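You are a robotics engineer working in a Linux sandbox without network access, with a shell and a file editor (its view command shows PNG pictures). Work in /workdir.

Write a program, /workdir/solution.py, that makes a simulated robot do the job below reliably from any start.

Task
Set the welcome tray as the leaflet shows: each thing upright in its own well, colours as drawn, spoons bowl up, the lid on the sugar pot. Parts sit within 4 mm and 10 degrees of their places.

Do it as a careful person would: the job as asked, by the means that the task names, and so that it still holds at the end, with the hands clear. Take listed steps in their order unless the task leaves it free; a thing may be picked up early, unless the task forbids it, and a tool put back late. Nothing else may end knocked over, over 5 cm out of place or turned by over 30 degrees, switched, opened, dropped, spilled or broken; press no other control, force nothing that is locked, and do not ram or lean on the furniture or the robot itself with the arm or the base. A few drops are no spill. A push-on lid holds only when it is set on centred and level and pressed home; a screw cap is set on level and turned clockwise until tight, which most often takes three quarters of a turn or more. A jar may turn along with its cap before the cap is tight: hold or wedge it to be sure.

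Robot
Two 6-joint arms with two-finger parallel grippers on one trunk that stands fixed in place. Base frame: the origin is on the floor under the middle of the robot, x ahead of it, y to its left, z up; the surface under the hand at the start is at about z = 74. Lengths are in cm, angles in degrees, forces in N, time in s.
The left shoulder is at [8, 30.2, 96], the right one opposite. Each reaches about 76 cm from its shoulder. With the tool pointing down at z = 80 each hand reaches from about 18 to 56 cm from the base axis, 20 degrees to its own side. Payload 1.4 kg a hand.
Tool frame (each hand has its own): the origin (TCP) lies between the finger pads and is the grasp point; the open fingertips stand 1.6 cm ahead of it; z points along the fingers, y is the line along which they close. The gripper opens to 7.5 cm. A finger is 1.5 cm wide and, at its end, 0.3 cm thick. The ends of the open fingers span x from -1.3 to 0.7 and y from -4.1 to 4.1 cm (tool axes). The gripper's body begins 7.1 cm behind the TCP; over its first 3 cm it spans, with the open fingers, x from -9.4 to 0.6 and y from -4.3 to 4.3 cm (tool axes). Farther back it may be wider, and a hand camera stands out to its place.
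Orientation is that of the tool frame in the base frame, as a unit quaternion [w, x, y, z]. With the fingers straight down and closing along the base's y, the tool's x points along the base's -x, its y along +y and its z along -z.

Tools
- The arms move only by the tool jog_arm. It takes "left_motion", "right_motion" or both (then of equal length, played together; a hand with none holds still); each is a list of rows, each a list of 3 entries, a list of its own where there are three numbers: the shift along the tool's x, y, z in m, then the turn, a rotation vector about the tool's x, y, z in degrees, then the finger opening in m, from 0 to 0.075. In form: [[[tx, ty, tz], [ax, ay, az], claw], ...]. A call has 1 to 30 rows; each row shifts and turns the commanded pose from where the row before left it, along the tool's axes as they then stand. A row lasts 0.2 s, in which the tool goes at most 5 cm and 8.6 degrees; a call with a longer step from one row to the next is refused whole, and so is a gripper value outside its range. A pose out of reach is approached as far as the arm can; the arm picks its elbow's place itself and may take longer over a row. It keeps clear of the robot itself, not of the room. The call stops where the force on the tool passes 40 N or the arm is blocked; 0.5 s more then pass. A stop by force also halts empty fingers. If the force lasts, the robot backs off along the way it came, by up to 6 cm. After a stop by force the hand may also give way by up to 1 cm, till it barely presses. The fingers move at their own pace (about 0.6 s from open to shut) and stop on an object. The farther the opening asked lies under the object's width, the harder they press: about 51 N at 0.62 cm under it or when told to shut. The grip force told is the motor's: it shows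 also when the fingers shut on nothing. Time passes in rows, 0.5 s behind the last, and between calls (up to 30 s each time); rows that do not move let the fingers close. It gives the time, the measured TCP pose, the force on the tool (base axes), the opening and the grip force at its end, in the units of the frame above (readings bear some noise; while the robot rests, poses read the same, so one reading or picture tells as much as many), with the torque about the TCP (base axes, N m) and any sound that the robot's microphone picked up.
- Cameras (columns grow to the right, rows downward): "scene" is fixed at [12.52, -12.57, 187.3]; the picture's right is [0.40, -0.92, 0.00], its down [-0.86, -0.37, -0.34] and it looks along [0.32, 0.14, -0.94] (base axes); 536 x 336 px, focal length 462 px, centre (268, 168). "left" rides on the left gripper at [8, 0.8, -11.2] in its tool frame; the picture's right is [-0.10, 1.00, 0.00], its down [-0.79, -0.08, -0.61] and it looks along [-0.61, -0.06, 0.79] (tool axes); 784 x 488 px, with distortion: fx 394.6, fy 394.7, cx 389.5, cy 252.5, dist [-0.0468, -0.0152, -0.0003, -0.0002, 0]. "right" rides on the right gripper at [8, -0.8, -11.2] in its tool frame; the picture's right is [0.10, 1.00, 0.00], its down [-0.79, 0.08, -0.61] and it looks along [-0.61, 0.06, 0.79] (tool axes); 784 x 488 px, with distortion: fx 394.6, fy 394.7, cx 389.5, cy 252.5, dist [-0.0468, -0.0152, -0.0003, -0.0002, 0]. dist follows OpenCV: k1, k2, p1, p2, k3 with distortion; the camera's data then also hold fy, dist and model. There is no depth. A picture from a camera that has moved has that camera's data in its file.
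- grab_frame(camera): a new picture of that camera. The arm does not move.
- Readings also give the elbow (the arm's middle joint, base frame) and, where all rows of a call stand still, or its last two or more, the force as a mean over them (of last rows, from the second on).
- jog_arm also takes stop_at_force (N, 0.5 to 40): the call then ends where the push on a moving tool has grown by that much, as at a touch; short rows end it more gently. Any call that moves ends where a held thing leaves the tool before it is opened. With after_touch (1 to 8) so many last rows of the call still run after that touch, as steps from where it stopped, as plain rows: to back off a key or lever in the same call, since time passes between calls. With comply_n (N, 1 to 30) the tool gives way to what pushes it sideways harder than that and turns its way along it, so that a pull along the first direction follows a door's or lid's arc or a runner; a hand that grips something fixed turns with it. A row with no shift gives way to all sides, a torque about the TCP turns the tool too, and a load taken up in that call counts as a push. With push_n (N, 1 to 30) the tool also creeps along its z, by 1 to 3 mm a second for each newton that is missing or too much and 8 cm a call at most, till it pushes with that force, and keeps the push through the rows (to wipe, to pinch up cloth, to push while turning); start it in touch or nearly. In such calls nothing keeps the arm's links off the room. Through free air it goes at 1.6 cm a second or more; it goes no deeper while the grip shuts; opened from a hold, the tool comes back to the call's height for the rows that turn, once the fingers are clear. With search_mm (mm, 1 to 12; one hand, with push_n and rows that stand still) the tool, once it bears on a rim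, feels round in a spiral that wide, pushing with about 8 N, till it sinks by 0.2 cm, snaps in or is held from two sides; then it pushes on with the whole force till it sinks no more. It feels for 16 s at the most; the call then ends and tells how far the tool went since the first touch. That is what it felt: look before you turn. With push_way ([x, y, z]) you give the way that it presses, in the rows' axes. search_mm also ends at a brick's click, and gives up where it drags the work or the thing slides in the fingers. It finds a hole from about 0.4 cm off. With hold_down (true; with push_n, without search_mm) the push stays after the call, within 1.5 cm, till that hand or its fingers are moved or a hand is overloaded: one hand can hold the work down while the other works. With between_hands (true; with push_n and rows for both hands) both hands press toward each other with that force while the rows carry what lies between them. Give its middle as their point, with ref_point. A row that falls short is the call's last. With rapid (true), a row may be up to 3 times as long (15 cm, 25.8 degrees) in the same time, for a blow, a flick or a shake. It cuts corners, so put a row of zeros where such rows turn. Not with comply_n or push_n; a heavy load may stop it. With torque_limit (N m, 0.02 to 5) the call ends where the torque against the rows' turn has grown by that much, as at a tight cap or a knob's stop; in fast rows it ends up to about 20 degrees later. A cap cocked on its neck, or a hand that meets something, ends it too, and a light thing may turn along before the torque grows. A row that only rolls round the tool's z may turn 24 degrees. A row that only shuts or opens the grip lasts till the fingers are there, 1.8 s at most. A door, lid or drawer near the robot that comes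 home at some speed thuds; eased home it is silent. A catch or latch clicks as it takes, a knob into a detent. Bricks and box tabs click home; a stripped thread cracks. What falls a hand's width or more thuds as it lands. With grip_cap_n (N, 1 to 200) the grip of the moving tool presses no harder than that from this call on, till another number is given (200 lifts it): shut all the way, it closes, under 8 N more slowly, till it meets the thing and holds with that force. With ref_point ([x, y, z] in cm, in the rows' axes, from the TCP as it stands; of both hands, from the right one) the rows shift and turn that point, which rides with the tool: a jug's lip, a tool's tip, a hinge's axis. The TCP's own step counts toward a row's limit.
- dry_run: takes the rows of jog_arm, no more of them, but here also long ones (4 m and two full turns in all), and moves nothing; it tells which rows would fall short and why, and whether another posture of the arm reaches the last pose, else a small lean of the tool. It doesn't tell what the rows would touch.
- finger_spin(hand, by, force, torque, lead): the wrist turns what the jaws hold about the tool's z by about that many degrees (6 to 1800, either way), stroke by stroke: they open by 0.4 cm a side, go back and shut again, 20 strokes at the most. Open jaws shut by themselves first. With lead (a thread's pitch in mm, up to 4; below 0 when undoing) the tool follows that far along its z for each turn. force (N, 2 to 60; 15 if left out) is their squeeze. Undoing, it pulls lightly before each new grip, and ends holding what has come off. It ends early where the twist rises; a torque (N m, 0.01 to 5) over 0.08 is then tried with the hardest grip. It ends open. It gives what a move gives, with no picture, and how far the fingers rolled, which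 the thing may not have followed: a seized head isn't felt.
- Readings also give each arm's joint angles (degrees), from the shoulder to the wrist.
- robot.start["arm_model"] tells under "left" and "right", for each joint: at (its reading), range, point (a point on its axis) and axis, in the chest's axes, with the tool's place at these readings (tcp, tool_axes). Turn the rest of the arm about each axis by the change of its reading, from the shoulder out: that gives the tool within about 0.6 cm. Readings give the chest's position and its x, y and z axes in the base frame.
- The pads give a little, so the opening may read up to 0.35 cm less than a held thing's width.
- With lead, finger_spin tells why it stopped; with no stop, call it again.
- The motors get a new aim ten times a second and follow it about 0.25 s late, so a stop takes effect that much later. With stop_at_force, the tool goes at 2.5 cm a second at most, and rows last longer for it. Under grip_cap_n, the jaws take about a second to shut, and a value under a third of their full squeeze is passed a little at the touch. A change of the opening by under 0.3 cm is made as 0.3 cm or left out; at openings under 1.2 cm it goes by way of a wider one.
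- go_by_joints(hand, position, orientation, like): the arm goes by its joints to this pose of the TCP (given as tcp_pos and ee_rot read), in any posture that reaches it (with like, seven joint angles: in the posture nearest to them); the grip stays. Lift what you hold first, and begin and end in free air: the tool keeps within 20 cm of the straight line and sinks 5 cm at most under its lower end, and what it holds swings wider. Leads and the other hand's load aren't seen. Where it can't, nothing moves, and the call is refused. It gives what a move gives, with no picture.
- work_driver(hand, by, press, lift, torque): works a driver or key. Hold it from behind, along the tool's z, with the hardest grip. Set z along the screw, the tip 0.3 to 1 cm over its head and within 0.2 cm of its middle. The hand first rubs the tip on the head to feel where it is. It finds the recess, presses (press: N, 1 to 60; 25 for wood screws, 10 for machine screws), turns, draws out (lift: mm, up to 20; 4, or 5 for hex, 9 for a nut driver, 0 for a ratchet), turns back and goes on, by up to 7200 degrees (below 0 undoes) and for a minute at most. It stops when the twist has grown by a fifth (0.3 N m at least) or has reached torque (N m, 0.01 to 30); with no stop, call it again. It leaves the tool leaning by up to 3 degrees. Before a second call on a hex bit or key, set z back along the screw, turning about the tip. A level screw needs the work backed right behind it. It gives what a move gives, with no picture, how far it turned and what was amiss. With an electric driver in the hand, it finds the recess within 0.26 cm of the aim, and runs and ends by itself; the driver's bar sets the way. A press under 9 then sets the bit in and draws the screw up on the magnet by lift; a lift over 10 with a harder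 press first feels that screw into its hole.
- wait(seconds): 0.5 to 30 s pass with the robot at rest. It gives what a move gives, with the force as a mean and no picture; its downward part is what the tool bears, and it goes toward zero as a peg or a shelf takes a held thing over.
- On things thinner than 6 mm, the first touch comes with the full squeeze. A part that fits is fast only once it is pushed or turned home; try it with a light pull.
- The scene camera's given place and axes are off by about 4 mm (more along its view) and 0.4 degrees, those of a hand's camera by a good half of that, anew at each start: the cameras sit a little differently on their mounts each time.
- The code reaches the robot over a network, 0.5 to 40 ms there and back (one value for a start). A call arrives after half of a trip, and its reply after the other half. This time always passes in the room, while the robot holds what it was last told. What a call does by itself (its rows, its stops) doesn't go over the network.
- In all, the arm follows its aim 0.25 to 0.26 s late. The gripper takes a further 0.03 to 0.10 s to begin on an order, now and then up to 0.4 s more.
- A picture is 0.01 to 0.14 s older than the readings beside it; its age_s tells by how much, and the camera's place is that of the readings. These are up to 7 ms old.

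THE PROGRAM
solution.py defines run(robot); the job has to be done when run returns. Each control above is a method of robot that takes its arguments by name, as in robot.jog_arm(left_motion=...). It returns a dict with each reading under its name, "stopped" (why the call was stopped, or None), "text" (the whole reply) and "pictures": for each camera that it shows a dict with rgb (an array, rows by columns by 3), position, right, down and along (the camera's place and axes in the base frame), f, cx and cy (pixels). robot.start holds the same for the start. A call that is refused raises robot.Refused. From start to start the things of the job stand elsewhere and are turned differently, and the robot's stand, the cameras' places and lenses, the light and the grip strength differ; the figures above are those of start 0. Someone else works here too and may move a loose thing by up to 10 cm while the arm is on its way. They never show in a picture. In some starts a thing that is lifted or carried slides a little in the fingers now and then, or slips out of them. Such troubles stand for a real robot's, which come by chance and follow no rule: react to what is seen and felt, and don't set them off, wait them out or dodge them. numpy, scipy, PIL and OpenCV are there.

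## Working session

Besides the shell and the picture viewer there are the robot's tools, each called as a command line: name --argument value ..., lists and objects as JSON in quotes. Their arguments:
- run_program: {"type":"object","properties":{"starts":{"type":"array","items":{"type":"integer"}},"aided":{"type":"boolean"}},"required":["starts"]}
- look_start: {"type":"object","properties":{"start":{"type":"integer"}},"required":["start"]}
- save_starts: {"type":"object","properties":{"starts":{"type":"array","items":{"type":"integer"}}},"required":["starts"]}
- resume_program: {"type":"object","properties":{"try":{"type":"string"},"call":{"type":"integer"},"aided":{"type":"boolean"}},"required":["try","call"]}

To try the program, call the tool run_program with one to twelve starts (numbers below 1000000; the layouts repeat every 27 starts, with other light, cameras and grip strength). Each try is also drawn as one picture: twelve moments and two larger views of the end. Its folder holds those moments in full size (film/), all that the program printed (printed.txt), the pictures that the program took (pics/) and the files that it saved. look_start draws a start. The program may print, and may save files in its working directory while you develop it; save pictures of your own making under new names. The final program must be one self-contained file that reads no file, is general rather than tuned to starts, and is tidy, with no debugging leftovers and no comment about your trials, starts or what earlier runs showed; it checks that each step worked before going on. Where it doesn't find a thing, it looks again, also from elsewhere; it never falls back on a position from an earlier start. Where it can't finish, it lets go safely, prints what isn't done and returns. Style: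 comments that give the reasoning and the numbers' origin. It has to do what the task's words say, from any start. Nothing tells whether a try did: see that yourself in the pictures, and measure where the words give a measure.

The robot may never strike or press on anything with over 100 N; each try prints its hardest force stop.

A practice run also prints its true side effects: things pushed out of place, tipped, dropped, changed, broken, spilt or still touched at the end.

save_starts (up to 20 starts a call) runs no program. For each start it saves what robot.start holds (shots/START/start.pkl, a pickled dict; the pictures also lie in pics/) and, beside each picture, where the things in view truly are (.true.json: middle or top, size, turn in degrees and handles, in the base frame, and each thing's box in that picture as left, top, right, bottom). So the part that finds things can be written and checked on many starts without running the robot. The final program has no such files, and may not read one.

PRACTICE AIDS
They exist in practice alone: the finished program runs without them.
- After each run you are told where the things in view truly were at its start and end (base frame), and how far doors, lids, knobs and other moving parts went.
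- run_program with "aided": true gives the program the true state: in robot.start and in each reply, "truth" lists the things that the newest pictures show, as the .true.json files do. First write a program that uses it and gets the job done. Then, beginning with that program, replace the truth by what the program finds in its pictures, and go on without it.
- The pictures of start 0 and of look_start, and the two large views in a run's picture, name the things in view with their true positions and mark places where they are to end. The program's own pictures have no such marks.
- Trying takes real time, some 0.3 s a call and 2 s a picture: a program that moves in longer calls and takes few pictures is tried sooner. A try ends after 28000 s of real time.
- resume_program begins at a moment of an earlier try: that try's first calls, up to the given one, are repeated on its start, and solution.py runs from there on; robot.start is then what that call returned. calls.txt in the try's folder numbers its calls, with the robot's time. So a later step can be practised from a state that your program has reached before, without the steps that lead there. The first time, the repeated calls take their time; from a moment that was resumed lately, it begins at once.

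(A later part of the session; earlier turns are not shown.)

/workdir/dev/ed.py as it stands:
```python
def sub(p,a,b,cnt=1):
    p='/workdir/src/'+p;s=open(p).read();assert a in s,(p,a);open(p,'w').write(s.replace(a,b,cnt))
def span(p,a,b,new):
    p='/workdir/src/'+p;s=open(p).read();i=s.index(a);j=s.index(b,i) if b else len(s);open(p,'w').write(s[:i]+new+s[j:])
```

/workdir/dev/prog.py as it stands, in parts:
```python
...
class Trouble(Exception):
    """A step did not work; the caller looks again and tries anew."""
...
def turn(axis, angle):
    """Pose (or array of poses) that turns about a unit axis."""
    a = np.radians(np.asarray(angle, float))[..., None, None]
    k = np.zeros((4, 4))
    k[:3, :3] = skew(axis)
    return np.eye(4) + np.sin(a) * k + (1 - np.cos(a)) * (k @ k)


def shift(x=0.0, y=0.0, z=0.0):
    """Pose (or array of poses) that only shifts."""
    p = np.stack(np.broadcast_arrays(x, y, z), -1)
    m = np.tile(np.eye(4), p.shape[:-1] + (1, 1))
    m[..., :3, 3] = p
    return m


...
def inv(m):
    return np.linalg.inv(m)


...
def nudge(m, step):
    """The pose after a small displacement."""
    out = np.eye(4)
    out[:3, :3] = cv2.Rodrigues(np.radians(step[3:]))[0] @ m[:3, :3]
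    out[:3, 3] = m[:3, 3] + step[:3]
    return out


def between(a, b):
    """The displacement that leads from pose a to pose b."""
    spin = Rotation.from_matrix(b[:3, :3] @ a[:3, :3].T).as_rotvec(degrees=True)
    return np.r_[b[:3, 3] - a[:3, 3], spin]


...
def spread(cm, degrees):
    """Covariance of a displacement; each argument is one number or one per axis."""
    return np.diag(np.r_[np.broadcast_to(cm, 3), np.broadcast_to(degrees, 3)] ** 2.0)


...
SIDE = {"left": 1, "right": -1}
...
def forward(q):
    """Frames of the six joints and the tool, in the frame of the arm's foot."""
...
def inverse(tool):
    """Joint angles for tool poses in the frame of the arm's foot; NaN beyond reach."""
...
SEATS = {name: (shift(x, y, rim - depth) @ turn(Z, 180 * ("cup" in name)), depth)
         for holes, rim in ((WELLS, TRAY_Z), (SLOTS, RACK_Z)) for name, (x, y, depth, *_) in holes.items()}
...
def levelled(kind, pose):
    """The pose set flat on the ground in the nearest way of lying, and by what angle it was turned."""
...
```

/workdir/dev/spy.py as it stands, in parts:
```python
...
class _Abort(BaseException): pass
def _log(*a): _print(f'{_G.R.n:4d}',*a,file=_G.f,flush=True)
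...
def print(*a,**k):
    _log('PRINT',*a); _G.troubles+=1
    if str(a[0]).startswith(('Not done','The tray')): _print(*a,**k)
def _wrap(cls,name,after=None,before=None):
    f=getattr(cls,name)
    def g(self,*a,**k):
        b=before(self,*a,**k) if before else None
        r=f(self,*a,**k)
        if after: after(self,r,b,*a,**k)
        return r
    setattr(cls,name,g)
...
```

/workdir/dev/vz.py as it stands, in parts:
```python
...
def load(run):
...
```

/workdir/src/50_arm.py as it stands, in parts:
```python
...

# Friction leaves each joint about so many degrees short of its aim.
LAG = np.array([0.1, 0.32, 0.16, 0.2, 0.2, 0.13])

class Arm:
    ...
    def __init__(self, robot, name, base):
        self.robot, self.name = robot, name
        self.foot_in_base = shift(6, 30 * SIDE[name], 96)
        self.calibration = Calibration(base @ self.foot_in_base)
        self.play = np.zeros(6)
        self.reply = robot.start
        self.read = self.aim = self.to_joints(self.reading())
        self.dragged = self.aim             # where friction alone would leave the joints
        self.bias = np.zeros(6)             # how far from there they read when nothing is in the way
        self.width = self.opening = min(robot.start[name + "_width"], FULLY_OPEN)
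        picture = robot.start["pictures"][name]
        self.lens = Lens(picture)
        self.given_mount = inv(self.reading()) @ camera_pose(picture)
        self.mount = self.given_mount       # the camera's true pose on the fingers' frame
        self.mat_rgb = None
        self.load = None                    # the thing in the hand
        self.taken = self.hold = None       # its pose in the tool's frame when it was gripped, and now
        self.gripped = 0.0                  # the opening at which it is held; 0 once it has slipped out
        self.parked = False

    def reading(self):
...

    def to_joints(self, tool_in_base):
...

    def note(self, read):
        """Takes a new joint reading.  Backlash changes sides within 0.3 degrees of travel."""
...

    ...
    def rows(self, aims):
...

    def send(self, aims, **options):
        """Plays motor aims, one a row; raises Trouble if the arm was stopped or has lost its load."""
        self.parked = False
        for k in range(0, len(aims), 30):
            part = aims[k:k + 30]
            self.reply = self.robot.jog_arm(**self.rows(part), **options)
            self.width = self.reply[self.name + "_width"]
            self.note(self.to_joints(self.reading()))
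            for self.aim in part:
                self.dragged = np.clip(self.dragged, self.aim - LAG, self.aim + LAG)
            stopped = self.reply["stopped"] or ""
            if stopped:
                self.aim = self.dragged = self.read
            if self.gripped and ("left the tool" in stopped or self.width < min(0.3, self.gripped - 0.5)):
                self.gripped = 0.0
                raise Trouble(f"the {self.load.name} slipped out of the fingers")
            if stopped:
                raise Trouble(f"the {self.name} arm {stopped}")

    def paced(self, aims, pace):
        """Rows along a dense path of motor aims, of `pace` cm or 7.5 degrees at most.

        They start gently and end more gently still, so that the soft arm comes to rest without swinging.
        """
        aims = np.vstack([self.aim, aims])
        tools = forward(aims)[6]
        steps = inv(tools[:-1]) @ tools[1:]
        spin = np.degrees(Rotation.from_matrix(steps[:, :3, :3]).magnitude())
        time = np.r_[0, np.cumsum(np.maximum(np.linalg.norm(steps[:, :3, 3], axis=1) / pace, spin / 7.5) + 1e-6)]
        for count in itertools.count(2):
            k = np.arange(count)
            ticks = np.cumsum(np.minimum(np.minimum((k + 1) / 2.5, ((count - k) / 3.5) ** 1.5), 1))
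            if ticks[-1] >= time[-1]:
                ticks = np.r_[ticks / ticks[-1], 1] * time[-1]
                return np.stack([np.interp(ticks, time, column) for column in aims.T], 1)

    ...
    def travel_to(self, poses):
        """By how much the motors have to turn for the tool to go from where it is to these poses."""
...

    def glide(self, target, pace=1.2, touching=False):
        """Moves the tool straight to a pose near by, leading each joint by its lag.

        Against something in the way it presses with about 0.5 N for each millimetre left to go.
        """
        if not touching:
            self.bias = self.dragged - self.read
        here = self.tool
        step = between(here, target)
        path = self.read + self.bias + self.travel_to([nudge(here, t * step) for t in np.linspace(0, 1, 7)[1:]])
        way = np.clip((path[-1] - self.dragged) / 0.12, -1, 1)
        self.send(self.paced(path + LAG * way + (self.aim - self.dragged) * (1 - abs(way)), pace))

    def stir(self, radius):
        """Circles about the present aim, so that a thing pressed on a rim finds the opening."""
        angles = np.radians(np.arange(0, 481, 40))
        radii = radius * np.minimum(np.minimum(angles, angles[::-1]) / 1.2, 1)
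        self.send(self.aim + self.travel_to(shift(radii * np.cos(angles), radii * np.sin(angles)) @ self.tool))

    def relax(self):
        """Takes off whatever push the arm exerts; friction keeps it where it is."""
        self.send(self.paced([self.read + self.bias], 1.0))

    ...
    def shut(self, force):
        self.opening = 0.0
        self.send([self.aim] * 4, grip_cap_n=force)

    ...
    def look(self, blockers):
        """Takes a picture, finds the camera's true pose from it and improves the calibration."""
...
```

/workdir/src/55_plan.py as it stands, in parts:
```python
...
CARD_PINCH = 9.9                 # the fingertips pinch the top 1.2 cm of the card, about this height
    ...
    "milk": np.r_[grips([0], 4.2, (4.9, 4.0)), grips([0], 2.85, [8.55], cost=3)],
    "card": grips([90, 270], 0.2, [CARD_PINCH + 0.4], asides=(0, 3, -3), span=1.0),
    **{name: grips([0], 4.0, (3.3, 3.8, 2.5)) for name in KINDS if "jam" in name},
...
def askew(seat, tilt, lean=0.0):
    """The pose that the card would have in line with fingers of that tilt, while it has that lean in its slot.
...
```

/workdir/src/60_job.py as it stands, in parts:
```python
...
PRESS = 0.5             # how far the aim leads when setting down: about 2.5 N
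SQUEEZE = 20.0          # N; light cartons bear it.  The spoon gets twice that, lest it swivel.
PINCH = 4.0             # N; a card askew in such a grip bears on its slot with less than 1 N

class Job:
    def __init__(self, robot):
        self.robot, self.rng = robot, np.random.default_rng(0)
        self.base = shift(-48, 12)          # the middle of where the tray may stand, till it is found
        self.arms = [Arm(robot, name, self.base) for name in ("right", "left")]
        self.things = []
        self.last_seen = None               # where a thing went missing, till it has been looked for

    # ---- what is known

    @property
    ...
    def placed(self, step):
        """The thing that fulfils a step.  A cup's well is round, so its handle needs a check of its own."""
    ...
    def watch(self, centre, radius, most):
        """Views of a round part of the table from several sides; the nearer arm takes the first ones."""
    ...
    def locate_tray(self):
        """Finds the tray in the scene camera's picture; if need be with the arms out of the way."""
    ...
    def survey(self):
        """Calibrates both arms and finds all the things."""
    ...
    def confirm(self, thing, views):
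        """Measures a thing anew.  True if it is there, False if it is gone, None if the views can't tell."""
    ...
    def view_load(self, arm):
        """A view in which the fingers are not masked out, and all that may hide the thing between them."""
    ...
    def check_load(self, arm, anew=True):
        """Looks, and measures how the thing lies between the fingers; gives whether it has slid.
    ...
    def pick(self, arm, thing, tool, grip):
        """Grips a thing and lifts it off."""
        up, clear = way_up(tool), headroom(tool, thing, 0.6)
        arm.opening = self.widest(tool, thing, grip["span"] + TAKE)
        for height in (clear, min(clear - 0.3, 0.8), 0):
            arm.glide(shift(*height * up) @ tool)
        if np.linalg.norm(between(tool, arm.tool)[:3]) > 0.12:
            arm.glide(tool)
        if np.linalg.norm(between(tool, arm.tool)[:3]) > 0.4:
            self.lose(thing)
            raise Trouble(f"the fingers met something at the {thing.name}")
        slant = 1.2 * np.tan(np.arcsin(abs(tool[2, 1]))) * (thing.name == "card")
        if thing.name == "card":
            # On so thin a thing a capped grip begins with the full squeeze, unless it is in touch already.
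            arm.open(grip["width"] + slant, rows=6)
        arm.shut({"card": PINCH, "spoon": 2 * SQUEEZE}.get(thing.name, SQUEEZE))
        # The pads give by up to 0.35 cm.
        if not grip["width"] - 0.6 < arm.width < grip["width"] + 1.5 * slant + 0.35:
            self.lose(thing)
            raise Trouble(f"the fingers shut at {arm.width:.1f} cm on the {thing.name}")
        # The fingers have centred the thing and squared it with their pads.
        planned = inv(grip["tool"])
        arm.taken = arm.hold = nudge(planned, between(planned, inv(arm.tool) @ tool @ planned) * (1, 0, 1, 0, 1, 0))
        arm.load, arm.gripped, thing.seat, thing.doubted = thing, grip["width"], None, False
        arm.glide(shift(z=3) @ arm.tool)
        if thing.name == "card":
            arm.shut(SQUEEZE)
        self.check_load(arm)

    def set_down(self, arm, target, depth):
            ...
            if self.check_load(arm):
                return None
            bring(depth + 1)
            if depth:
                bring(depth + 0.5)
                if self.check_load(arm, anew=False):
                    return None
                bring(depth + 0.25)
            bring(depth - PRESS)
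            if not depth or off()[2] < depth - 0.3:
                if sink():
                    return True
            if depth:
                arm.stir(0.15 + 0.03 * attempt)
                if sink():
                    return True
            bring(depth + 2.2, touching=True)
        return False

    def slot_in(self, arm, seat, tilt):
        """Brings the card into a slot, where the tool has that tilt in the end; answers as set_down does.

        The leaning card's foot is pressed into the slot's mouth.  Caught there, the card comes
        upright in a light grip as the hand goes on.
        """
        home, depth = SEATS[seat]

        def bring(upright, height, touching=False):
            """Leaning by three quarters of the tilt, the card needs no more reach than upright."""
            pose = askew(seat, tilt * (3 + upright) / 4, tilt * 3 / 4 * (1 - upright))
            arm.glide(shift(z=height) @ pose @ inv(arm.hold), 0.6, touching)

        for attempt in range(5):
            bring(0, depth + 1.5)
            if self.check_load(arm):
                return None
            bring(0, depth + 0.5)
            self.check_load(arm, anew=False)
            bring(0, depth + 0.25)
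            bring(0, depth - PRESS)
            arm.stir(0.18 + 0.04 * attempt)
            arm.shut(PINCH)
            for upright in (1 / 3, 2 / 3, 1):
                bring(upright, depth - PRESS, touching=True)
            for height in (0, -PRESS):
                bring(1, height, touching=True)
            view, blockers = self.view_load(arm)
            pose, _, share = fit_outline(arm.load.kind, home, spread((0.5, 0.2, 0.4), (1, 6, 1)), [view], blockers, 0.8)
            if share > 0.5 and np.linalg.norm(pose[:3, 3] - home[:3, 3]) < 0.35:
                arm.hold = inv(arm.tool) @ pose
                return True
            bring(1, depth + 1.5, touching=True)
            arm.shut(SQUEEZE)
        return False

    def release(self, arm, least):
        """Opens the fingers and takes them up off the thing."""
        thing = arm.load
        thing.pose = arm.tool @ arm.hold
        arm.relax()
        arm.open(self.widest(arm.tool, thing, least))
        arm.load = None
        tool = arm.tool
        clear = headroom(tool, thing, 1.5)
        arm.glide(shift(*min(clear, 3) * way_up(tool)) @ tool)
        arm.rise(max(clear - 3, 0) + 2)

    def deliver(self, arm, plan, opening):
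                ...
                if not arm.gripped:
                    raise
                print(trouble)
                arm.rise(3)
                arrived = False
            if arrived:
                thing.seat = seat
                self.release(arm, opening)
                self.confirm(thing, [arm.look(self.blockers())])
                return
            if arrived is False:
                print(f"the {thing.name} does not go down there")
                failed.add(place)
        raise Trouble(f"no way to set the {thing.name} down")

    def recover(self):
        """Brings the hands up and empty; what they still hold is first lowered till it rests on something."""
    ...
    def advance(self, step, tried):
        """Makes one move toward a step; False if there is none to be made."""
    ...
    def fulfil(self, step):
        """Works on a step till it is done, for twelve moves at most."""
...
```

View /tmp/a.png

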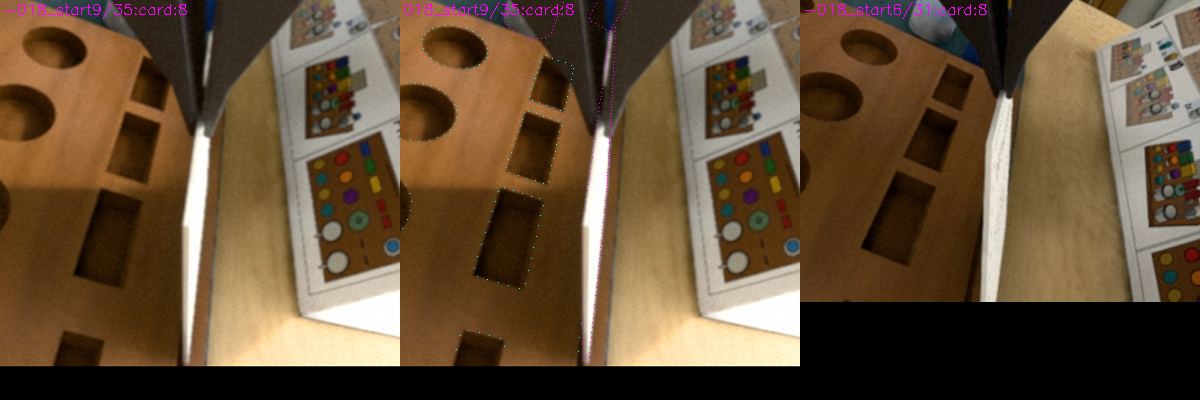

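```bash
cd /workdir/dev; sed -n 1,86p ../src/40_things.py; sed -n 173,316p ../src/40_things.py; cat ed.py
```

```text
# ------------------------------------------------------------------------ finding and measuring

FIXED = [(solid, np.eye(4), -0.1) for solid in FURNITURE]


def lowered(kind, poses):
    """The poses moved up or down until the thing just touches the ground."""
    points = apply(poses, kind.bumpers)
    return shift(z=(ground_height(points) - points[..., 2]).max(-1)) @ poses


def support(kind, poses, views, count):
    """The evidence for each pose, summed over its silhouettes, and their area; both in square cm."""
    points = apply(poses, kind.points[:count]).astype(np.float32)
    areas = kind.areas[:count] * (SKIN / count)
    exposed = points[..., 2] > ground_height(points, TOPS) - 0.1
    total = area = 0
    for view in views:
        sight = view.eye - apply(poses[0], kind.middle)
        own = unit(sight) @ poses[:, :3, :3]
        weight = np.maximum(own @ areas.T, 0) * kind.bare[(own @ SIGHTS.T).argmax(1), :count] * exposed
        weight *= min(30 / np.linalg.norm(sight), 1)
        codes = lookup(view.codes, view.project(points))
        total = total + (EVIDENCE[kind.colours[:count], codes] * weight).sum(1)
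        area = area + ((codes != BLANK) * weight).sum(1)
    return total, area


def best_views(views, centre, size, most):
    """The views that show most of a ball, from near by and from different sides."""
    ball = centre + size * grid(*[(-0.6, 0, 0.6)] * 3)
    sights = np.array([view.eye - centre for view in views])
    merit = np.array([np.mean(lookup(view.codes, view.project(ball)) != BLANK) for view in views])
    merit = merit * (merit > 0.3) / np.maximum(np.linalg.norm(sights, axis=1), 20) ** 2
    chosen = []
    while len(chosen) < most and merit.max() > 0:
        k = merit.argmax()
        chosen.append(views[k])
        merit *= np.clip(angle_between(sights, sights[k]) / 30 + 0.2, 0, 1)
        merit[k] = 0
    return chosen


def search_pose(kind, spot, views, rng):
    """The pose near a spot that the colours support best: a random search for each way of lying."""
    def placed(xy, spin):
        return lowered(kind, shift(xy[:, 0], xy[:, 1]) @ spin @ shift(*-kind.middle))

    results = []
    for rest in kind.rests[not kind.stands:]:
        turns = kind.symmetry > 0 or abs(rest[2, 2]) < 0.9
        count = 500 if turns else 80
        xy = spot[:2] + rng.normal(0, 0.4 * kind.size, (count, 2))
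        spin = turn(Z, rng.uniform(0, 360, count)) @ rest
        order = np.argsort(-support(kind, placed(xy, spin), views, 80)[0])[:12]
        xy, spin = xy[order], spin[order]
        for scale in (1, 0.6, 0.35, 0.2):
            parent = np.arange(120) % len(xy)
            moves = scale * (np.arange(120) >= len(xy))
            xy = xy[parent] + rng.normal(0, 0.6, (120, 2)) * moves[:, None]
            flips = 180 * (rng.random(120) < 0.25 * (moves > 0))
            spin = turn(Z, turns * (rng.normal(0, 25, 120) * moves + flips)) @ spin[parent]
            poses = placed(xy, spin)
            scores = support(kind, poses, views, int(110 / scale))[0]
            order = np.argsort(-scores)[:int(2 + 6 * scale)]
            xy, spin = xy[order], spin[order]
        results.append(poses[order[0]])
        # Astride an edge of the mat, the tray or a well a thing leans, by up to some 25 degrees.
        around = np.c_[xy[0] + 0.8 * kind.size * grid((-1, 1), (-1, 1)), np.zeros(4)]
        if inside(xy[0], TRAY) or np.ptp(ground_height(around)) > 0:
            for scale in (1, 0.7, 0.45, 0.3, 0.2):
                parent = np.arange(200) % len(xy)
                moves = scale * (np.arange(200) >= len(xy))[:, None]
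                xy = xy[parent] + rng.normal(0, 0.5, (200, 2)) * moves
                wobble = np.tile(np.eye(4), (200, 1, 1))
                wobble[:, :3, :3] = Rotation.from_rotvec(rng.normal(0, 14, (200, 3)) * moves, degrees=True).as_matrix()
                spin = wobble @ spin[parent]
                poses = placed(xy, spin)
                order = np.argsort(-support(kind, poses, views, int(110 / scale))[0])[:5]
                xy, spin = xy[order], spin[order]
            results.append(poses[order[0]])
    return np.array(results)



def measure(kind, guess, views, blockers, reach=0.5):
    """The pose of a thing at rest, and the share of its outline that fits."""
    pose, _, share = fit_outline(kind, guess, spread(0.6, 10), views, blockers, reach)
    flat, angle = levelled(kind, pose)
    leans = astride(kind, pose)
    if angle < (8 if leans else 25):
        flat, _, flat_share = fit_outline(kind, flat, RESTING, views, blockers, 0.3)
        if angle < 3 or flat_share > share - (0.04 if leans else 0.15):
            return flat, flat_share
    return pose, share


def best_heading(kind, pose, views):
    """A cup's pose turned to where its handle shows beside it; the glossy wall itself tells little."""
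    poses = pose @ turn(Z, np.arange(0, 360, 4))
    scores = support(HANDLE, poses, [view.without([(kind.solids[0], pose, 0.15)]) for view in views], 400)[0]
    return poses[sum(np.roll(scores, k) for k in (-1, 0, 0, 1)).argmax()]


def seats_near(name, point, reach):
    return [seat for seat, (pose, _) in SEATS.items() if sort_of(seat) == name and np.linalg.norm(pose[:2, 3] - point[:2]) < reach]


def examine(name, guess, views, blockers, reach=0.5):
    """The thing as the views show it near a guess, with how well its outline and its colours fit."""
    kind = KINDS[name]
    thing = Thing(name, guess)
    if name == "cup":
        thing.pose = best_heading(kind, measure(kind, guess, views, blockers, reach)[0], views)
    thing.pose, thing.share = measure(kind, thing.pose, views, blockers, reach)
    for seat in seats_near(name, guess[:3, 3], 1.8) if guess[2, 2] > 0.9 else ():
        heading = np.degrees(np.arctan2(*(inv(SEATS[seat][0]) @ thing.pose)[1::-1, 0]))
        if kind.symmetry and name != "cup":
            heading = 180 * round(heading / 180) * kind.stands
        # The play of a well is 1 mm; a flat thing leans in its slot.
        carry = lever(kind.middle)
        doubt = carry @ spread(0.12, (1.2, 1.2, 3) if kind.stands else 3) @ carry.T
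        pose, _, share = fit_outline(kind, SEATS[seat][0] @ turn(Z, heading), doubt, views, blockers, 0.4)
        if share > thing.share - 0.12 or not (kind.stands or thing.share > 0.6):
            thing.pose, thing.share, thing.seat = pose, share, seat
    (thing.evidence,), (thing.shown,) = support(kind, thing.pose[None], views, SKIN)
    return thing


def identify(name, spot, views, blockers, rng):
    """The likeliest pose of a named thing near a spot, as a Thing with its merit; None if it isn't there."""
    kind = KINDS[name]
    poses = search_pose(kind, spot, views, rng)
    total, area = support(kind, poses, views, SKIN)
    guesses = list(poses[(total > 0.8 * total.max()) & (total > 0.15 * (area + 5))])
    best = None
    for guess in guesses + [SEATS[seat][0] for seat in seats_near(name, spot, 4)]:
        thing = examine(name, guess, views, blockers)
        # Things stand far more often than they lie, and lie far more often than they stand on their heads.
        thing.merit = thing.evidence / len(views) * (0.5 + thing.share) * np.interp(thing.pose[2, 2], (-1, 0, 0.8), (0.75, 0.92, 1))
        if inside(thing.centre, TABLE) and thing.colour > 0.1 and thing.share > 0.25 and (not best or thing.merit > best.merit):
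            best = thing
    return best


class Thing:
    def __init__(self, name, pose, seat=None):
        self.name, self.kind, self.pose = name, KINDS[name], pose
        self.seat = seat                  # the well or slot in which it stands
        self.doubted = False              # whether it has had to be looked at from elsewhere
        self.share = 0.0                  # of its outline that lies on edges
        self.evidence = self.shown = 0.0  # for its colours, and the area that they were seen on

    @property
    def colour(self):
        return self.evidence / (self.shown + 4)

    @property
    def centre(self):
        return apply(self.pose, self.kind.middle)

    def blockers(self, grow=0.1):
        return [(solid, self.pose, grow) for solid in self.kind.solids]

    def prisms(self):
        """For each solid the circle or the rectangle round its plan, whichever is smaller."""
        for solid in self.kind.solids:
            corners = apply(self.pose, solid.corners)
            plan, top = corners[:, :2].astype(np.float32), corners[:, 2].max()
            middle, radius = cv2.minEnclosingCircle(plan)
            centre, (a, b), heading = cv2.minAreaRect(plan)
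            yield (*middle, 0, 0, 0, radius, top) if np.pi * radius ** 2 < a * b else (*centre, heading, a / 2, b / 2, 0, top)


def find_things(missing, views, known, rng):
    """Looks in the views for the named things, apart from the known ones; gives those it finds."""
    missing, found = list(missing), []
    xs, ys = (np.arange(low, high, 0.6) for low, high in TABLE)
    voxels = grid(xs, ys, (0.7, 1.9, 3.1, 4.3))
    voxels[:, 2] += ground_height(voxels, TOPS)
    pixels = [view.project(voxels).astype(np.float32) for view in views]
    for _ in range(3):
        others = [b for thing in known + found for b in thing.blockers(0.15)]
        rest = [view.without(others) for view in views]
        codes = np.array([lookup(view.codes, p) for view, p in zip(rest, pixels)])
        sightings = (codes != BLANK).sum(0)
        spots = []
        for name in set(missing):
            colours = np.unique(KINDS[name].colours[:8])
            # A point inside a thing shows one of its colours in every picture.
            heat = (EVIDENCE[colours].max(0)[codes].sum(0) / (sightings + 1)).reshape(len(xs), len(ys), -1)
            heat = cv2.GaussianBlur(np.maximum(heat, 0).sum(-1).astype(np.float32), None, 1.3)
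            peaks = np.argwhere((heat == cv2.dilate(heat, np.ones((7, 7)))) & (heat > 0.12))
            peaks = sorted(peaks, key=lambda p: -heat[tuple(p)])[:missing.count(name) + 3]
            spots += [(name, np.array([xs[i], ys[j], MAT_Z + 2])) for i, j in peaks]
        offers = []
        for name, spot in spots:
            shown = best_views(rest, spot, 3, 6)
            offers.append(identify(name, spot, shown, others + FIXED, rng) if len(shown) >= 2 else None)
        # Of the offers for one place the one that explains most wins; of the places, the clearest.
        winners = []
        for thing in sorted(filter(None, offers), key=lambda t: -t.merit):
            if not any(overlap(thing, other) for other in known + found + winners):
                winners.append(thing)
        before = len(found)
        for thing in sorted(winners, key=lambda t: -t.colour * t.share):
            if thing.name in missing:
                found.append(thing)
                missing.remove(thing.name)
        if not missing or len(found) == before:
            break
    for k, thing in enumerate(found):
        others = [b for other in known + found if other is not thing for b in other.blockers()]
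        shown = best_views([view.without(others) for view in views], thing.centre, thing.kind.size, 6)
        if shown:
            found[k] = examine(thing.name, thing.pose, shown, others + FIXED)
    return found


def overlap(a, b):
    """Whether two things reach into each other by more than the pictures' errors explain."""
    if np.linalg.norm(a.centre - b.centre) > a.kind.size + b.kind.size:
        return False
    for first, second in ((a, b), (b, a)):
        points = apply(inv(second.pose) @ first.pose, np.vstack([first.kind.bumpers, first.kind.middle]))
        if (second.kind.hull.depth(points) > 0.5).any():
            return True
    return False
def sub(p,a,b,cnt=1):
    p='/workdir/src/'+p;s=open(p).read();assert a in s,(p,a);open(p,'w').write(s.replace(a,b,cnt))
def span(p,a,b,new):
    p='/workdir/src/'+p;s=open(p).read();i=s.index(a);j=s.index(b,i) if b else len(s);open(p,'w').write(s[:i]+new+s[j:])
```

```bash
cd /workdir/dev; cp -r ../src ../data/src_ctx5; cat > e3.py <<'E'
from ed import *
A='50_arm.py';Jb='60_job.py';P='55_plan.py'
sub(A,"LAG = np.array([0.1, 0.32, 0.16, 0.2, 0.2, 0.13])","LAG = np.array([0.12, 0.38, 0.22, 0.27, 0.27, 0.17])")
sub(A,"""        self.dragged = self.aim             # where friction alone would leave the joints
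        self.bias = np.zeros(6)             # how far from there they read when nothing is in the way
""","""        self.dragged = self.aim             # where friction alone would have left the joints
""")
sub(A,"""        self.gripped = 0.0                  # the opening at which it is held; 0 once it has slipped out
""","""        self.gripped = 0.0                  # the opening at which it is held; 0 once it has slipped out
        self.squeeze = 0.0
""")
span(A,"    def send(self","    def paced(",'''    def send(self, aims, **options):
        """Plays motor aims, one a row; raises Trouble if the arm was stopped or has lost its load."""
        self.parked, aims = False, np.array(aims)
        for _ in range(12):
            self.reply = self.robot.jog_arm(**self.rows(aims[:30]), **options)
            self.width, stopped = self.reply[self.name + "_width"], self.reply["stopped"] or ""
            self.dragged = functools.reduce(lambda q, aim: np.clip(q, aim - LAG, aim + LAG), aims[:30], self.read)
            self.note(self.to_joints(self.reading()))
            self.aim = self.read if stopped else aims[:30][-1]
            # The robot also says so when a thing only shifts, as the card does in a light grip.
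            gone = "left the tool" in stopped
            least = max(self.gripped - 0.6, 0.3) if gone and self.squeeze > PINCH else min(self.gripped - 0.5, 0.3)
            if self.gripped and self.width < least:
                self.gripped = 0.0
                raise Trouble(f"the {self.load.name} slipped out of the fingers")
            if gone:
                aims = self.paced(aims[np.linalg.norm(aims - self.read, axis=1).argmin():], 1.0)
            elif stopped:
                raise Trouble(f"the {self.name} arm {stopped}")
            elif not len(aims := aims[30:]):
                return
        raise Trouble(f"the {self.name} arm keeps stopping")

    def trim(self):
        """After a move through free air, half of the miss is put down to sag and drift, which last."""
        miss = np.clip(between(*forward([self.dragged, self.read])[6]), -0.5, 0.5)
        aim = inverse(nudge(forward(self.aim)[6], miss / 2))
        self.aim = aim if np.isfinite(aim).all() else self.aim

''')
sub(A,"""            self.aim = self.dragged = self.read
            raise Trouble(f"the {self.name} arm fell short")
        self.bias = self.dragged - self.read
""","""            self.aim = self.read
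            raise Trouble(f"the {self.name} arm fell short")
        self.trim()
""")
span(A,"        if not touching:\n            self.bias","    def stir(",'''        here, times = self.tool, np.linspace(0, 1, 7)[1:]
        path = self.read + self.travel_to([nudge(here, t * between(here, target)) for t in times])
        lead = LAG * np.clip((path[-1] - self.read) / 0.05, -1, 1)
        push = self.aim - np.clip(self.aim, self.read - LAG, self.read + LAG)
        self.send(self.paced(path + lead + np.outer(1 - times, push), pace))
        if not touching:
            self.trim()

''')
sub(A,"self.paced([self.read + self.bias], 1.0)","self.paced([self.read], 1.0)")
sub(A,"""        self.opening = 0.0
        self.send([self.aim] * 4""","""        self.opening, self.squeeze = 0.0, force
        self.send([self.aim] * 4""")
sub(A,"""# Friction leaves""","""SQUEEZE = 20.0          # N; light cartons bear it.  The spoon and the card get twice that, lest they swivel.
PINCH = 4.0             # N; a card askew in such a grip bears on its slot with less than 1 N
# Friction leaves""")
span(Jb,"SQUEEZE = 20.0","\n\nclass Job","")
sub(Jb,"""        arm.glide(shift(z=3) @ arm.tool)
        if thing.name == "card":
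            arm.shut(SQUEEZE)""","""        arm.glide(shift(z=3) @ arm.tool, touching=True)
        if thing.name == "card":
            arm.shut(2 * SQUEEZE)""")
sub(Jb,"""            bring(depth - PRESS)
            if not depth or""","""            bring(depth - PRESS, touching=True)
            if not depth or""")
span(Jb,"    def slot_in(","    def release(",'''    def slot_in(self, arm, seat, tilt):
        """Brings the card into a slot, where the tool has that tilt in the end; answers as set_down does.

        The card leans with the tool, and one corner of its foot is the lowest.  That corner is
        wiped across the slot till it catches.  In a light grip the card then comes upright as the
        hand goes on; it is slid to the slot's end and levelled.
        """
        home, depth = SEATS[seat]
        side = SIDE[arm.name]
        corner = shift(0, 4.5 * side)

        def bring(across, along, height, upright=0.0, dip=4.0, touching=True):
            """Leaning by three quarters of the tilt, the card needs no more reach than upright."""
            pose = askew(seat, tilt * (3 + upright) / 4, tilt * 3 / 4 * (1 - upright))
            dipped = home @ corner @ turn(X, -side * dip) @ inv(home @ corner)
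            arm.glide(shift(across, along * side, height) @ dipped @ pose @ inv(arm.hold), 0.5, touching)

        def off():
            return (arm.tool @ arm.hold @ corner)[:3, 3] - (home @ corner)[:3, 3]

        for attempt in range(5):
            bring(-0.35, -0.4, depth + 1.5, touching=False)
            if self.check_load(arm):
                return None
            bring(-0.35, -0.4, depth + 0.6, touching=False)
            self.check_load(arm, anew=False)
            bring(-0.35, -0.4, depth - PRESS)
            bring(0.2, -0.4, depth - PRESS - 0.1)
            bring(0.7, -0.4, depth - PRESS - 0.1)
            if off()[0] < 0.4:
                bring(0.2, -0.4, depth - PRESS - 0.1)
                arm.shut(PINCH)
                for upright, height in ((0.35, 0.2), (0.7, 0.1), (1, 0.0)):
                    bring(0, -0.4, height, upright)
                bring(0, 0.4, 0.1, 1)
                bring(0, 0.1, -0.2, 1, dip=0)
                bring(0, 0, -PRESS, 1, dip=0)
                view, blockers = self.view_load(arm)
                pose, _, share = fit_outline(arm.load.kind, home, spread((0.5, 0.2, 0.4), (1, 6, 1)), [view], blockers, 0.8)
                if share > 0.5 and np.linalg.norm(pose[:3, 3] - home[:3, 3]) < 0.35:
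                    arm.hold = inv(arm.tool) @ pose
                    return True
            arm.glide(shift(z=depth + 2) @ arm.tool, touching=True)
            arm.shut(2 * SQUEEZE)
        return False

''')
sub(Jb,"""                self.confirm(thing, [arm.look(self.blockers())])
""","""                # From here the card is seen edge-on.
                self.confirm(thing, self.watch(thing.centre, 4, 2) if thing.name == "card" else [arm.look(self.blockers())])
""")
sub(P,'asides=(0, 3, -3), span=1.0','span=1.0')
E
python e3.py; cat > xc.py <<'E'
# only the card, several times
def _work(J):
    J.locate_tray(); J.survey()
    _G.maxtr=8
    J.fulfil('card')
    for k in range(2):
        if J.placed('card'):
            _log('===== again')
            try: J.advance('card',[])
            except Trouble as t:
                print(t); J.recover(); J.fulfil('card')
    raise _Abort()
Job.work=_work
_cov=Job.cover
_fo=fit_outline
def fit_outline(kind,g,d,v,b,reach=.5):
    r=_fo(kind,g,d,v,b,reach)
    if reach==.8: _log('  slotfit',between(g,r[0]),r[2],[a.width for a in _G.J.arms if a.load])
    return r
def _a_gl(arm,r,b,t,*a,**k):
    if arm.load and arm.load.name=='card':
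        c=shift(0,4.5*SIDE[arm.name]);h=SEATS['card'][0]@c
        f=lambda T:(T@arm.hold@(c if arm.squeeze>10 else shift(z=CARD_PINCH)))[:3,3]-(h[:3,3]+.9*Z if arm.squeeze>10 else SEATS['card'][0][:3,3]+CARD_PINCH*Z)
        _log('     cc','firm' if arm.squeeze>10 else 'light','aim',f(t),'is',f(arm.tool),'w',arm.width,'F',arm.reply[arm.name+'_contact_force'])
_wrap(Arm,'glide',_a_gl)
_wrap(Job,'confirm',lambda J,r,b,th,v:_log('     cardpose',between(SEATS['card'][0],_G.seen.pose)) if th.name=='card' and _G.seen and th.seat!='card 2' else None)
E
python build.py rec spy xc; python -c "import prog"
```

```text
(no output)
```

run_program --starts '[2,14,9,6]' --aided true

```text
start 2: the program ran to its end; ended at 373 s after 251 calls; force stops 0; side effects: none; picture: runs/021_start2/film.png
truly, at the start (base frame, cm): blue tea carton middle [51.5, 15.9, 78.4], turned -90.0 degrees; green tea carton middle [50.7, 32.1, 78.4], turned 54.0 degrees; yellow tea carton middle [48.6, 23.1, 78.4], turned 133.0 degrees; shortbread packet middle [40.7, 34.9, 79.0], turned -103.0 degrees; shortbread packet middle [35.6, 23.8, 79.0], turned -163.0 degrees; small milk bottle middle [43.5, 17.0, 79.8], turned -90.0 degrees; mini red jam jar middle [27.5, 10.6, 77.4], turned -175.0 degrees; mini orange jam jar middle [24.5, 0.6, 77.4], turned -79.0 degrees; mini purple jam jar middle [30.2, 16.7, 77.4], turned 85.0 degrees; gold coffee capsule middle [26.3, 34.0, 76.7], turned 32.0 degrees; teal coffee capsule middle [37.4, 18.1, 76.7], turned 138.0 degrees; gold coffee capsule middle [24.4, 23.7, 76.7], turned -148.0 degrees; teal coffee capsule middle [26.1, -11.0, 76.7], turned -30.0 degrees; blue rimmed cup middle [26.3, -22.5, 78.1], turned -68.0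 degrees; coffee spoon middle [52.4, -30.2, 80.9], turned -90.0 degrees; blue rimmed cup middle [29.4, -38.8, 78.1], turned -151.0 degrees
truly, at the end (base frame, cm): blue tea carton middle [51.5, 15.9, 78.4], turned -90.0 degrees; green tea carton middle [50.7, 32.1, 78.4], turned 54.0 degrees; yellow tea carton middle [48.6, 23.1, 78.4], turned 133.0 degrees; shortbread packet middle [40.7, 34.9, 79.0], turned -103.0 degrees; shortbread packet middle [35.6, 23.8, 79.0], turned -163.0 degrees; small milk bottle middle [43.5, 17.0, 79.8], turned -90.0 degrees; mini red jam jar middle [27.5, 10.6, 77.4], turned -175.0 degrees; mini orange jam jar middle [24.5, 0.6, 77.4], turned -79.0 degrees; mini purple jam jar middle [30.2, 16.7, 77.4], turned 85.0 degrees; gold coffee capsule middle [26.3, 34.0, 76.7], turned 32.0 degrees; teal coffee capsule middle [37.4, 18.1, 76.7], turned 138.0 degrees; gold coffee capsule middle [24.4, 23.7, 76.7], turned -148.0 degrees; teal coffee capsule middle [26.1, -11.0, 76.7], turned -30.0 degrees; blue rimmed cup middle [26.3, -22.5, 78.1], turned -68.0 degrees; coffee spoon middle [52.4, -30.2, 80.9], turned -90.0 degrees; blue rimmed cup middle [29.4, -38.8, 78.1], turned -151.0 degrees
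aborted

start 14: the program ran to its end; ended at 374 s after 256 calls; force stops 0; side effects: none; picture: runs/021_start14/film.png
truly, at the start (base frame, cm): blue tea carton middle [53.3, 16.9, 78.4], turned 113.0 degrees; green tea carton middle [55.2, 32.2, 78.4], turned -67.0 degrees; yellow tea carton middle [53.1, 25.2, 78.4], turned -100.0 degrees; shortbread packet middle [48.5, 31.0, 79.0], turned -90.0 degrees; shortbread packet middle [44.8, 30.3, 79.0], turned -44.0 degrees; small milk bottle middle [45.0, 14.5, 79.8], turned -109.0 degrees; mini red jam jar middle [43.5, 23.0, 77.4], turned 93.0 degrees; mini orange jam jar middle [32.1, -1.4, 77.4], turned 117.0 degrees; mini purple jam jar middle [34.1, 31.5, 77.4], turned 5.0 degrees; gold coffee capsule middle [28.0, 32.9, 76.7], turned 56.0 degrees; teal coffee capsule middle [38.1, 22.4, 76.7], turned -174.0 degrees; gold coffee capsule middle [38.4, 15.3, 76.7], turned 89.0 degrees; teal coffee capsule middle [27.9, 12.1, 76.7], turned -133.0 degrees; blue rimmed cup middle [30.4, -13.5, 78.1], turned 4.0 degrees; coffee spoon middle [57.4, -30.2, 80.9], turned -90.0 degrees; blue rimmed cup middle [48.2, -31.7, 78.1], turned -7.0 degrees
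truly, at the end (base frame, cm): blue tea carton middle [53.3, 16.9, 78.4], turned 113.0 degrees; green tea carton middle [55.2, 32.2, 78.4], turned -67.0 degrees; yellow tea carton middle [53.1, 25.2, 78.4], turned -100.0 degrees; shortbread packet middle [48.5, 31.0, 79.0], turned -90.0 degrees; shortbread packet middle [44.8, 30.3, 79.0], turned -44.0 degrees; small milk bottle middle [45.0, 14.5, 79.8], turned -109.0 degrees; mini red jam jar middle [43.5, 23.0, 77.4], turned 93.0 degrees; mini orange jam jar middle [32.1, -1.4, 77.4], turned 117.0 degrees; mini purple jam jar middle [34.1, 31.5, 77.4], turned 5.0 degrees; gold coffee capsule middle [28.0, 32.9, 76.7], turned 56.0 degrees; teal coffee capsule middle [38.1, 22.4, 76.7], turned -174.0 degrees; gold coffee capsule middle [38.4, 15.3, 76.7], turned 89.0 degrees; teal coffee capsule middle [27.9, 12.1, 76.7], turned -133.0 degrees; blue rimmed cup middle [30.4, -13.5, 78.1], turned 4.0 degrees; coffee spoon middle [57.4, -30.2, 80.9], turned -90.0 degrees; blue rimmed cup middle [48.2, -31.7, 78.1], turned -7.0 degrees
aborted

start 9: the program ran to its end; ended at 600 s after 388 calls; force stops 0; side effects: none; picture: runs/021_start9/film.png
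truly, at the start (base frame, cm): blue tea carton middle [62.8, 16.2, 78.4], turned 75.0 degrees; green tea carton middle [62.1, 30.4, 78.4], turned 45.0 degrees; yellow tea carton middle [62.2, 24.1, 78.4], turned 114.0 degrees; shortbread packet middle [46.1, 35.8, 74.8], turned -2.0 degrees; shortbread packet middle [39.8, 23.6, 79.0], turned 114.0 degrees; small milk bottle middle [56.1, 10.1, 79.8], turned 7.0 degrees; mini red jam jar middle [52.2, 19.0, 77.4], turned -82.0 degrees; mini orange jam jar middle [53.5, 26.6, 77.4], turned 64.0 degrees; mini purple jam jar middle [38.9, 17.3, 77.4], turned 84.0 degrees; gold coffee capsule middle [34.2, 27.7, 76.7], turned 112.0 degrees; teal coffee capsule middle [33.7, -2.9, 76.7], turned -47.0 degrees; gold coffee capsule middle [37.8, 4.8, 76.7], turned 44.0 degrees; teal coffee capsule middle [36.5, 11.6, 76.7], turned -90.0 degrees; blue rimmed cup middle [36.6, -42.0, 78.1], turned -57.0 degrees; coffee spoon middle [62.4, -35.2, 80.9], turned -90.0 degrees; blue rimmed cup middle [48.7, -54.1, 78.1], turned 87.0 degrees
truly, at the end (base frame, cm): blue tea carton middle [62.3, 15.3, 78.4], turned 73.0 degrees; green tea carton middle [60.1, 35.1, 75.1], turned 8.0 degrees; shortbread packet middle [39.6, 23.4, 79.0], turned 112.0 degrees; small milk bottle middle [55.4, 9.4, 79.8], turned 5.0 degrees; mini red jam jar middle [51.8, 18.4, 77.4], turned -84.0 degrees; mini purple jam jar middle [38.5, 17.1, 77.4], turned 83.0 degrees; gold coffee capsule middle [34.1, 27.7, 76.7], turned 110.0 degrees; teal coffee capsule middle [32.7, -2.9, 76.7], turned -49.0 degrees; gold coffee capsule middle [37.0, 4.7, 76.7], turned 43.0 degrees; teal coffee capsule middle [35.9, 11.5, 76.7], turned -92.0 degrees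; blue rimmed cup middle [34.4, -42.1, 78.1], turned -59.0 degrees; coffee spoon middle [60.3, -36.1, 80.9], turned -92.0 degrees; blue rimmed cup middle [46.0, -54.6, 78.1], turned 85.0 degrees; coffee spoon middle [60.1, -40.9, 80.9], turned -92.0 degrees; green sugar pot middle [34.6, -25.1, 77.2], turned 133.0 degrees; sugar pot lid middle [47.1, -38.1, 76.5], turned 147.0 degrees
aborted

start 6: the program ran to its end; ended at 401 s after 263 calls; force stops 0; side effects: none; picture: runs/021_start6/film.png
truly, at the start (base frame, cm): blue tea carton middle [61.5, 18.8, 78.4], turned 20.0 degrees; green tea carton middle [59.2, 40.1, 78.4], turned -135.0 degrees; yellow tea carton middle [61.5, 28.7, 78.4], turned -90.0 degrees; shortbread packet middle [36.1, 25.5, 79.0], turned 28.0 degrees; shortbread packet middle [52.2, 40.3, 79.0], turned -21.0 degrees; small milk bottle middle [55.1, 21.1, 79.8], turned -89.0 degrees; mini red jam jar middle [55.3, 29.2, 77.4], turned 54.0 degrees; mini orange jam jar middle [32.8, 33.1, 77.4], turned -103.0 degrees; mini purple jam jar middle [45.0, 23.1, 77.4], turned 101.0 degrees; gold coffee capsule middle [28.9, 40.3, 75.5], turned 78.0 degrees; teal coffee capsule middle [45.6, 29.4, 76.7], turned 93.0 degrees; gold coffee capsule middle [35.6, 2.2, 76.7], turned 19.0 degrees; teal coffee capsule middle [29.8, 16.1, 75.5], turned -96.0 degrees; blue rimmed cup middle [32.9, -22.6, 78.1], turned -74.0 degrees; coffee spoon middle [62.4, -25.2, 80.9], turned -90.0 degrees; blue rimmed cup middle [34.0, -32.4, 78.1], turned 2.0 degrees
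truly, at the end (base frame, cm): blue tea carton middle [61.5, 18.8, 78.4], turned 21.0 degrees; green tea carton middle [59.2, 40.1, 78.4], turned -135.0 degrees; yellow tea carton middle [61.5, 28.7, 78.4], turned -90.0 degrees; shortbread packet middle [34.6, 28.4, 78.1], turned 28.0 degrees; shortbread packet middle [52.2, 40.3, 79.0], turned -21.0 degrees; small milk bottle middle [49.7, 24.9, 77.3], turned -130.0 degrees; mini red jam jar middle [55.3, 29.2, 77.4], turned 54.0 degrees; mini orange jam jar middle [32.8, 33.1, 77.4], turned -103.0 degrees; mini purple jam jar middle [45.0, 23.1, 77.4], turned 101.0 degrees; gold coffee capsule middle [28.9, 40.3, 75.5], turned 78.0 degrees; teal coffee capsule middle [44.9, 30.3, 76.7], turned 92.0 degrees; gold coffee capsule middle [35.6, 2.2, 76.7], turned 19.0 degrees; teal coffee capsule middle [29.8, 16.1, 75.5], turned -96.0 degrees; blue rimmed cup middle [32.9, -22.6, 78.1], turned -74.0 degrees; coffee spoon middle [62.4, -25.2, 80.9], turned -90.0 degrees; blue rimmed cup middle [34.0, -32.4, 78.1], turned 2.0 degrees
aborted
```

```bash
cd /workdir/dev; python sm.py 2 14 9 6; cat > cc.sh <<'E'
grep -E "PICK|PUT|DOWN| cc |slotfit|load|PRINT|shut|cardpose|confirm card" $(ls -d ../runs/*_start$1 | tail -1)/log.txt | sed -n "$2p" | cut -c1-140 | sed 's/  */ /g'
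E
bash cc.sh 14 1,30
```

```text
## 021_start2  251 END cpu 57
84 card: R0w0.2 >9 True card c0.20 s0.69 d0.30 [10.28 1.94 81.5 ] 
155 again: (card)R36w0.2 >9 True card c0.20 s0.65 d0.07 [10.26 2.01 81.74] 
202 again: (card)R36w0.2 >9  251 ABORT None card c-0.01 s0.26 d0.09 [10.18 2.01 81.79] 
## 021_start14  256 END cpu 57
84 card: R-0w0.2 ! the right arm does not reach there; R0w0.2 >15 None card c0.13 s0.45 d0.10 [10.14 1.9 81.77] 
146 again: (card)R36w0.2 >9 None card c0.21 s0.30 d0.32 [10.15 1.97 81.47] 
193 again: (card)R36w0.2 >9  256 ABORT True card c0.32 s0.57 d0.13 [10.21 1.99 81.74] 
## 021_start9  388 END cpu 105
86 card: R12w0.2 ! the fingers met something at the card; S R-0w0.2 slid >21 slid ! the right arm does not reach there; ! the card does not go down there; >36 slid None >-11spot slid None >36 ! the right arm does not reach there; ! the card does not go down there; >-22spot False ! the card does not go down there; ! no way to set the card down; S ['card'] ! nothing found that can be moved there; S ! nothing found that can be moved there;  388 ABORT
## 021_start6  263 END cpu 80
84 card: R24w0.2 slid >15 False ! the card does not go down there; >71spot S ['shortbread'] ! nothing found that can be moved there; S ! nothing found that can be moved there; S ! nothing found that can be moved there;  263 ABORT False c-0.41 s0.14 d0.64 
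 84 confirm card True c0.37 s0.85 d0.20 
 84 cardpose [ -0.75 -38.79 -1.05 -0.44 -3.31 0.64]
 89 PICK card right [ 9.19 -36.75 80.69] lean -0 w0.2 site [ 0. 0. 10.3] [ -12. 57. -42. 72. 0. -102.]
 92 confirm card True card 2 c0.04 s0.94 d0.21 [ 9.08 -36.82 80.85] 
 95 PRINT card: the right arm does not reach there
 98 PICK card right [ 9.08 -36.82 80.85] lean 0 w0.2 site [ 0. 0. 10.3] [-22. 53. -35. 62. 5. 69.]
 110 shut 0.28 8.2
 111 cc light aim [ -1.47 -38.75 2.04] is [ -1.52 -38.69 2.33] w 0.12 F [-10.4, 4.1, -2.4]
 112 shut 0.12 34.9
 113 load s0.97 w0.12 dh [ 0.11 0.01 0.11 -0.14 1.17 -0.12] foot [ 10.77 -36.55 79.24] 
 115 PUT [10.25 2. 76.5 ] 0.9 lean 15 [ 24. 56. -43. 64. -6. 114.]
 116 cc firm aim [-0.35 0.4 1.5 ] is [-0.37 0.37 1.44] w 0.12 F [2.8, 1.4, 0.0]
 117 load s0.94 w0.12 dh [ 0.12 0.01 0.07 -0.14 1.32 -0.21] foot [ 9.9 2.38 79.22] 
 118 cc firm aim [-0.35 0.4 0.6 ] is [-0.63 0.33 0.24] w 0.12 F [1.8, 0.1, 0.6]
 119 load s0.95 w0.12 dh [ 0.12 0.01 0.07 -0.1 1.34 -0.19] foot [ 9.55 2.36 77.94] 
 120 cc firm aim [-0.35 0.4 -0.5 ] is [-0.51 0.37 0.08] w 0.12 F [-3.3, -1.7, -0.5]
 121 cc firm aim [ 0.2 0.4 -0.6] is [0.07 0.53 0.1 ] w 0.12 F [-3.5, -1.4, -0.4]
 122 cc firm aim [ 0.7 0.4 -0.6] is [ 0.22 0.42 -0.28] w 0.12 F [-4.0, -1.1, -1.3]
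 123 cc firm aim [ 0.2 0.4 -0.6] is [ 0.15 0.43 -0.26] w 0.12 F [10.5, 5.3, 2.1]
 124 shut 0.19 7.0
 125 cc light aim [-1.26 -0.3 0.41] is [-1.71 -0.33 0.54] w 0.19 F [-12.1, -4.3, -2.2]
 126 cc light aim [-0.58 -0.3 0.37] is [-0.87 -0.35 0.79] w 0.25 F [3.2, 2.8, 2.8]
 127 cc light aim [ 0. -0.3 0.29] is [-0.55 -0.36 0.72] w 0.31 F [0.9, 0.2, 1.7]
 128 cc light aim [ 0. -1.1 0.39] is [-0.54 -0.67 0.74] w 0.31 F [0.6, 2.2, 0.5]
 129 cc light aim [ 0. -0.1 -0.2] is [-0.47 -0.28 0.11] w 0.31 F [-3.6, -1.4, 0.0]
 130 cc light aim [ 0. 0. -0.5] is [-0.4 -0.08 -0.19] w 0.31 F [9.3, 4.3, 0.4]
 131 slotfit [ 0.21 -0.09 0.03 0.01 -3.46 0.42] 0.5208333333333334 [0.31]
 131 DOWN True [ 0.21 -0.09 0.03]
 146 confirm card None card c0.13 s0.45 d0.10 [10.14 1.9 81.77] 
 146 cardpose [-0.01 -0.06 -0. -0.28 -0.24 0.1 ]
```

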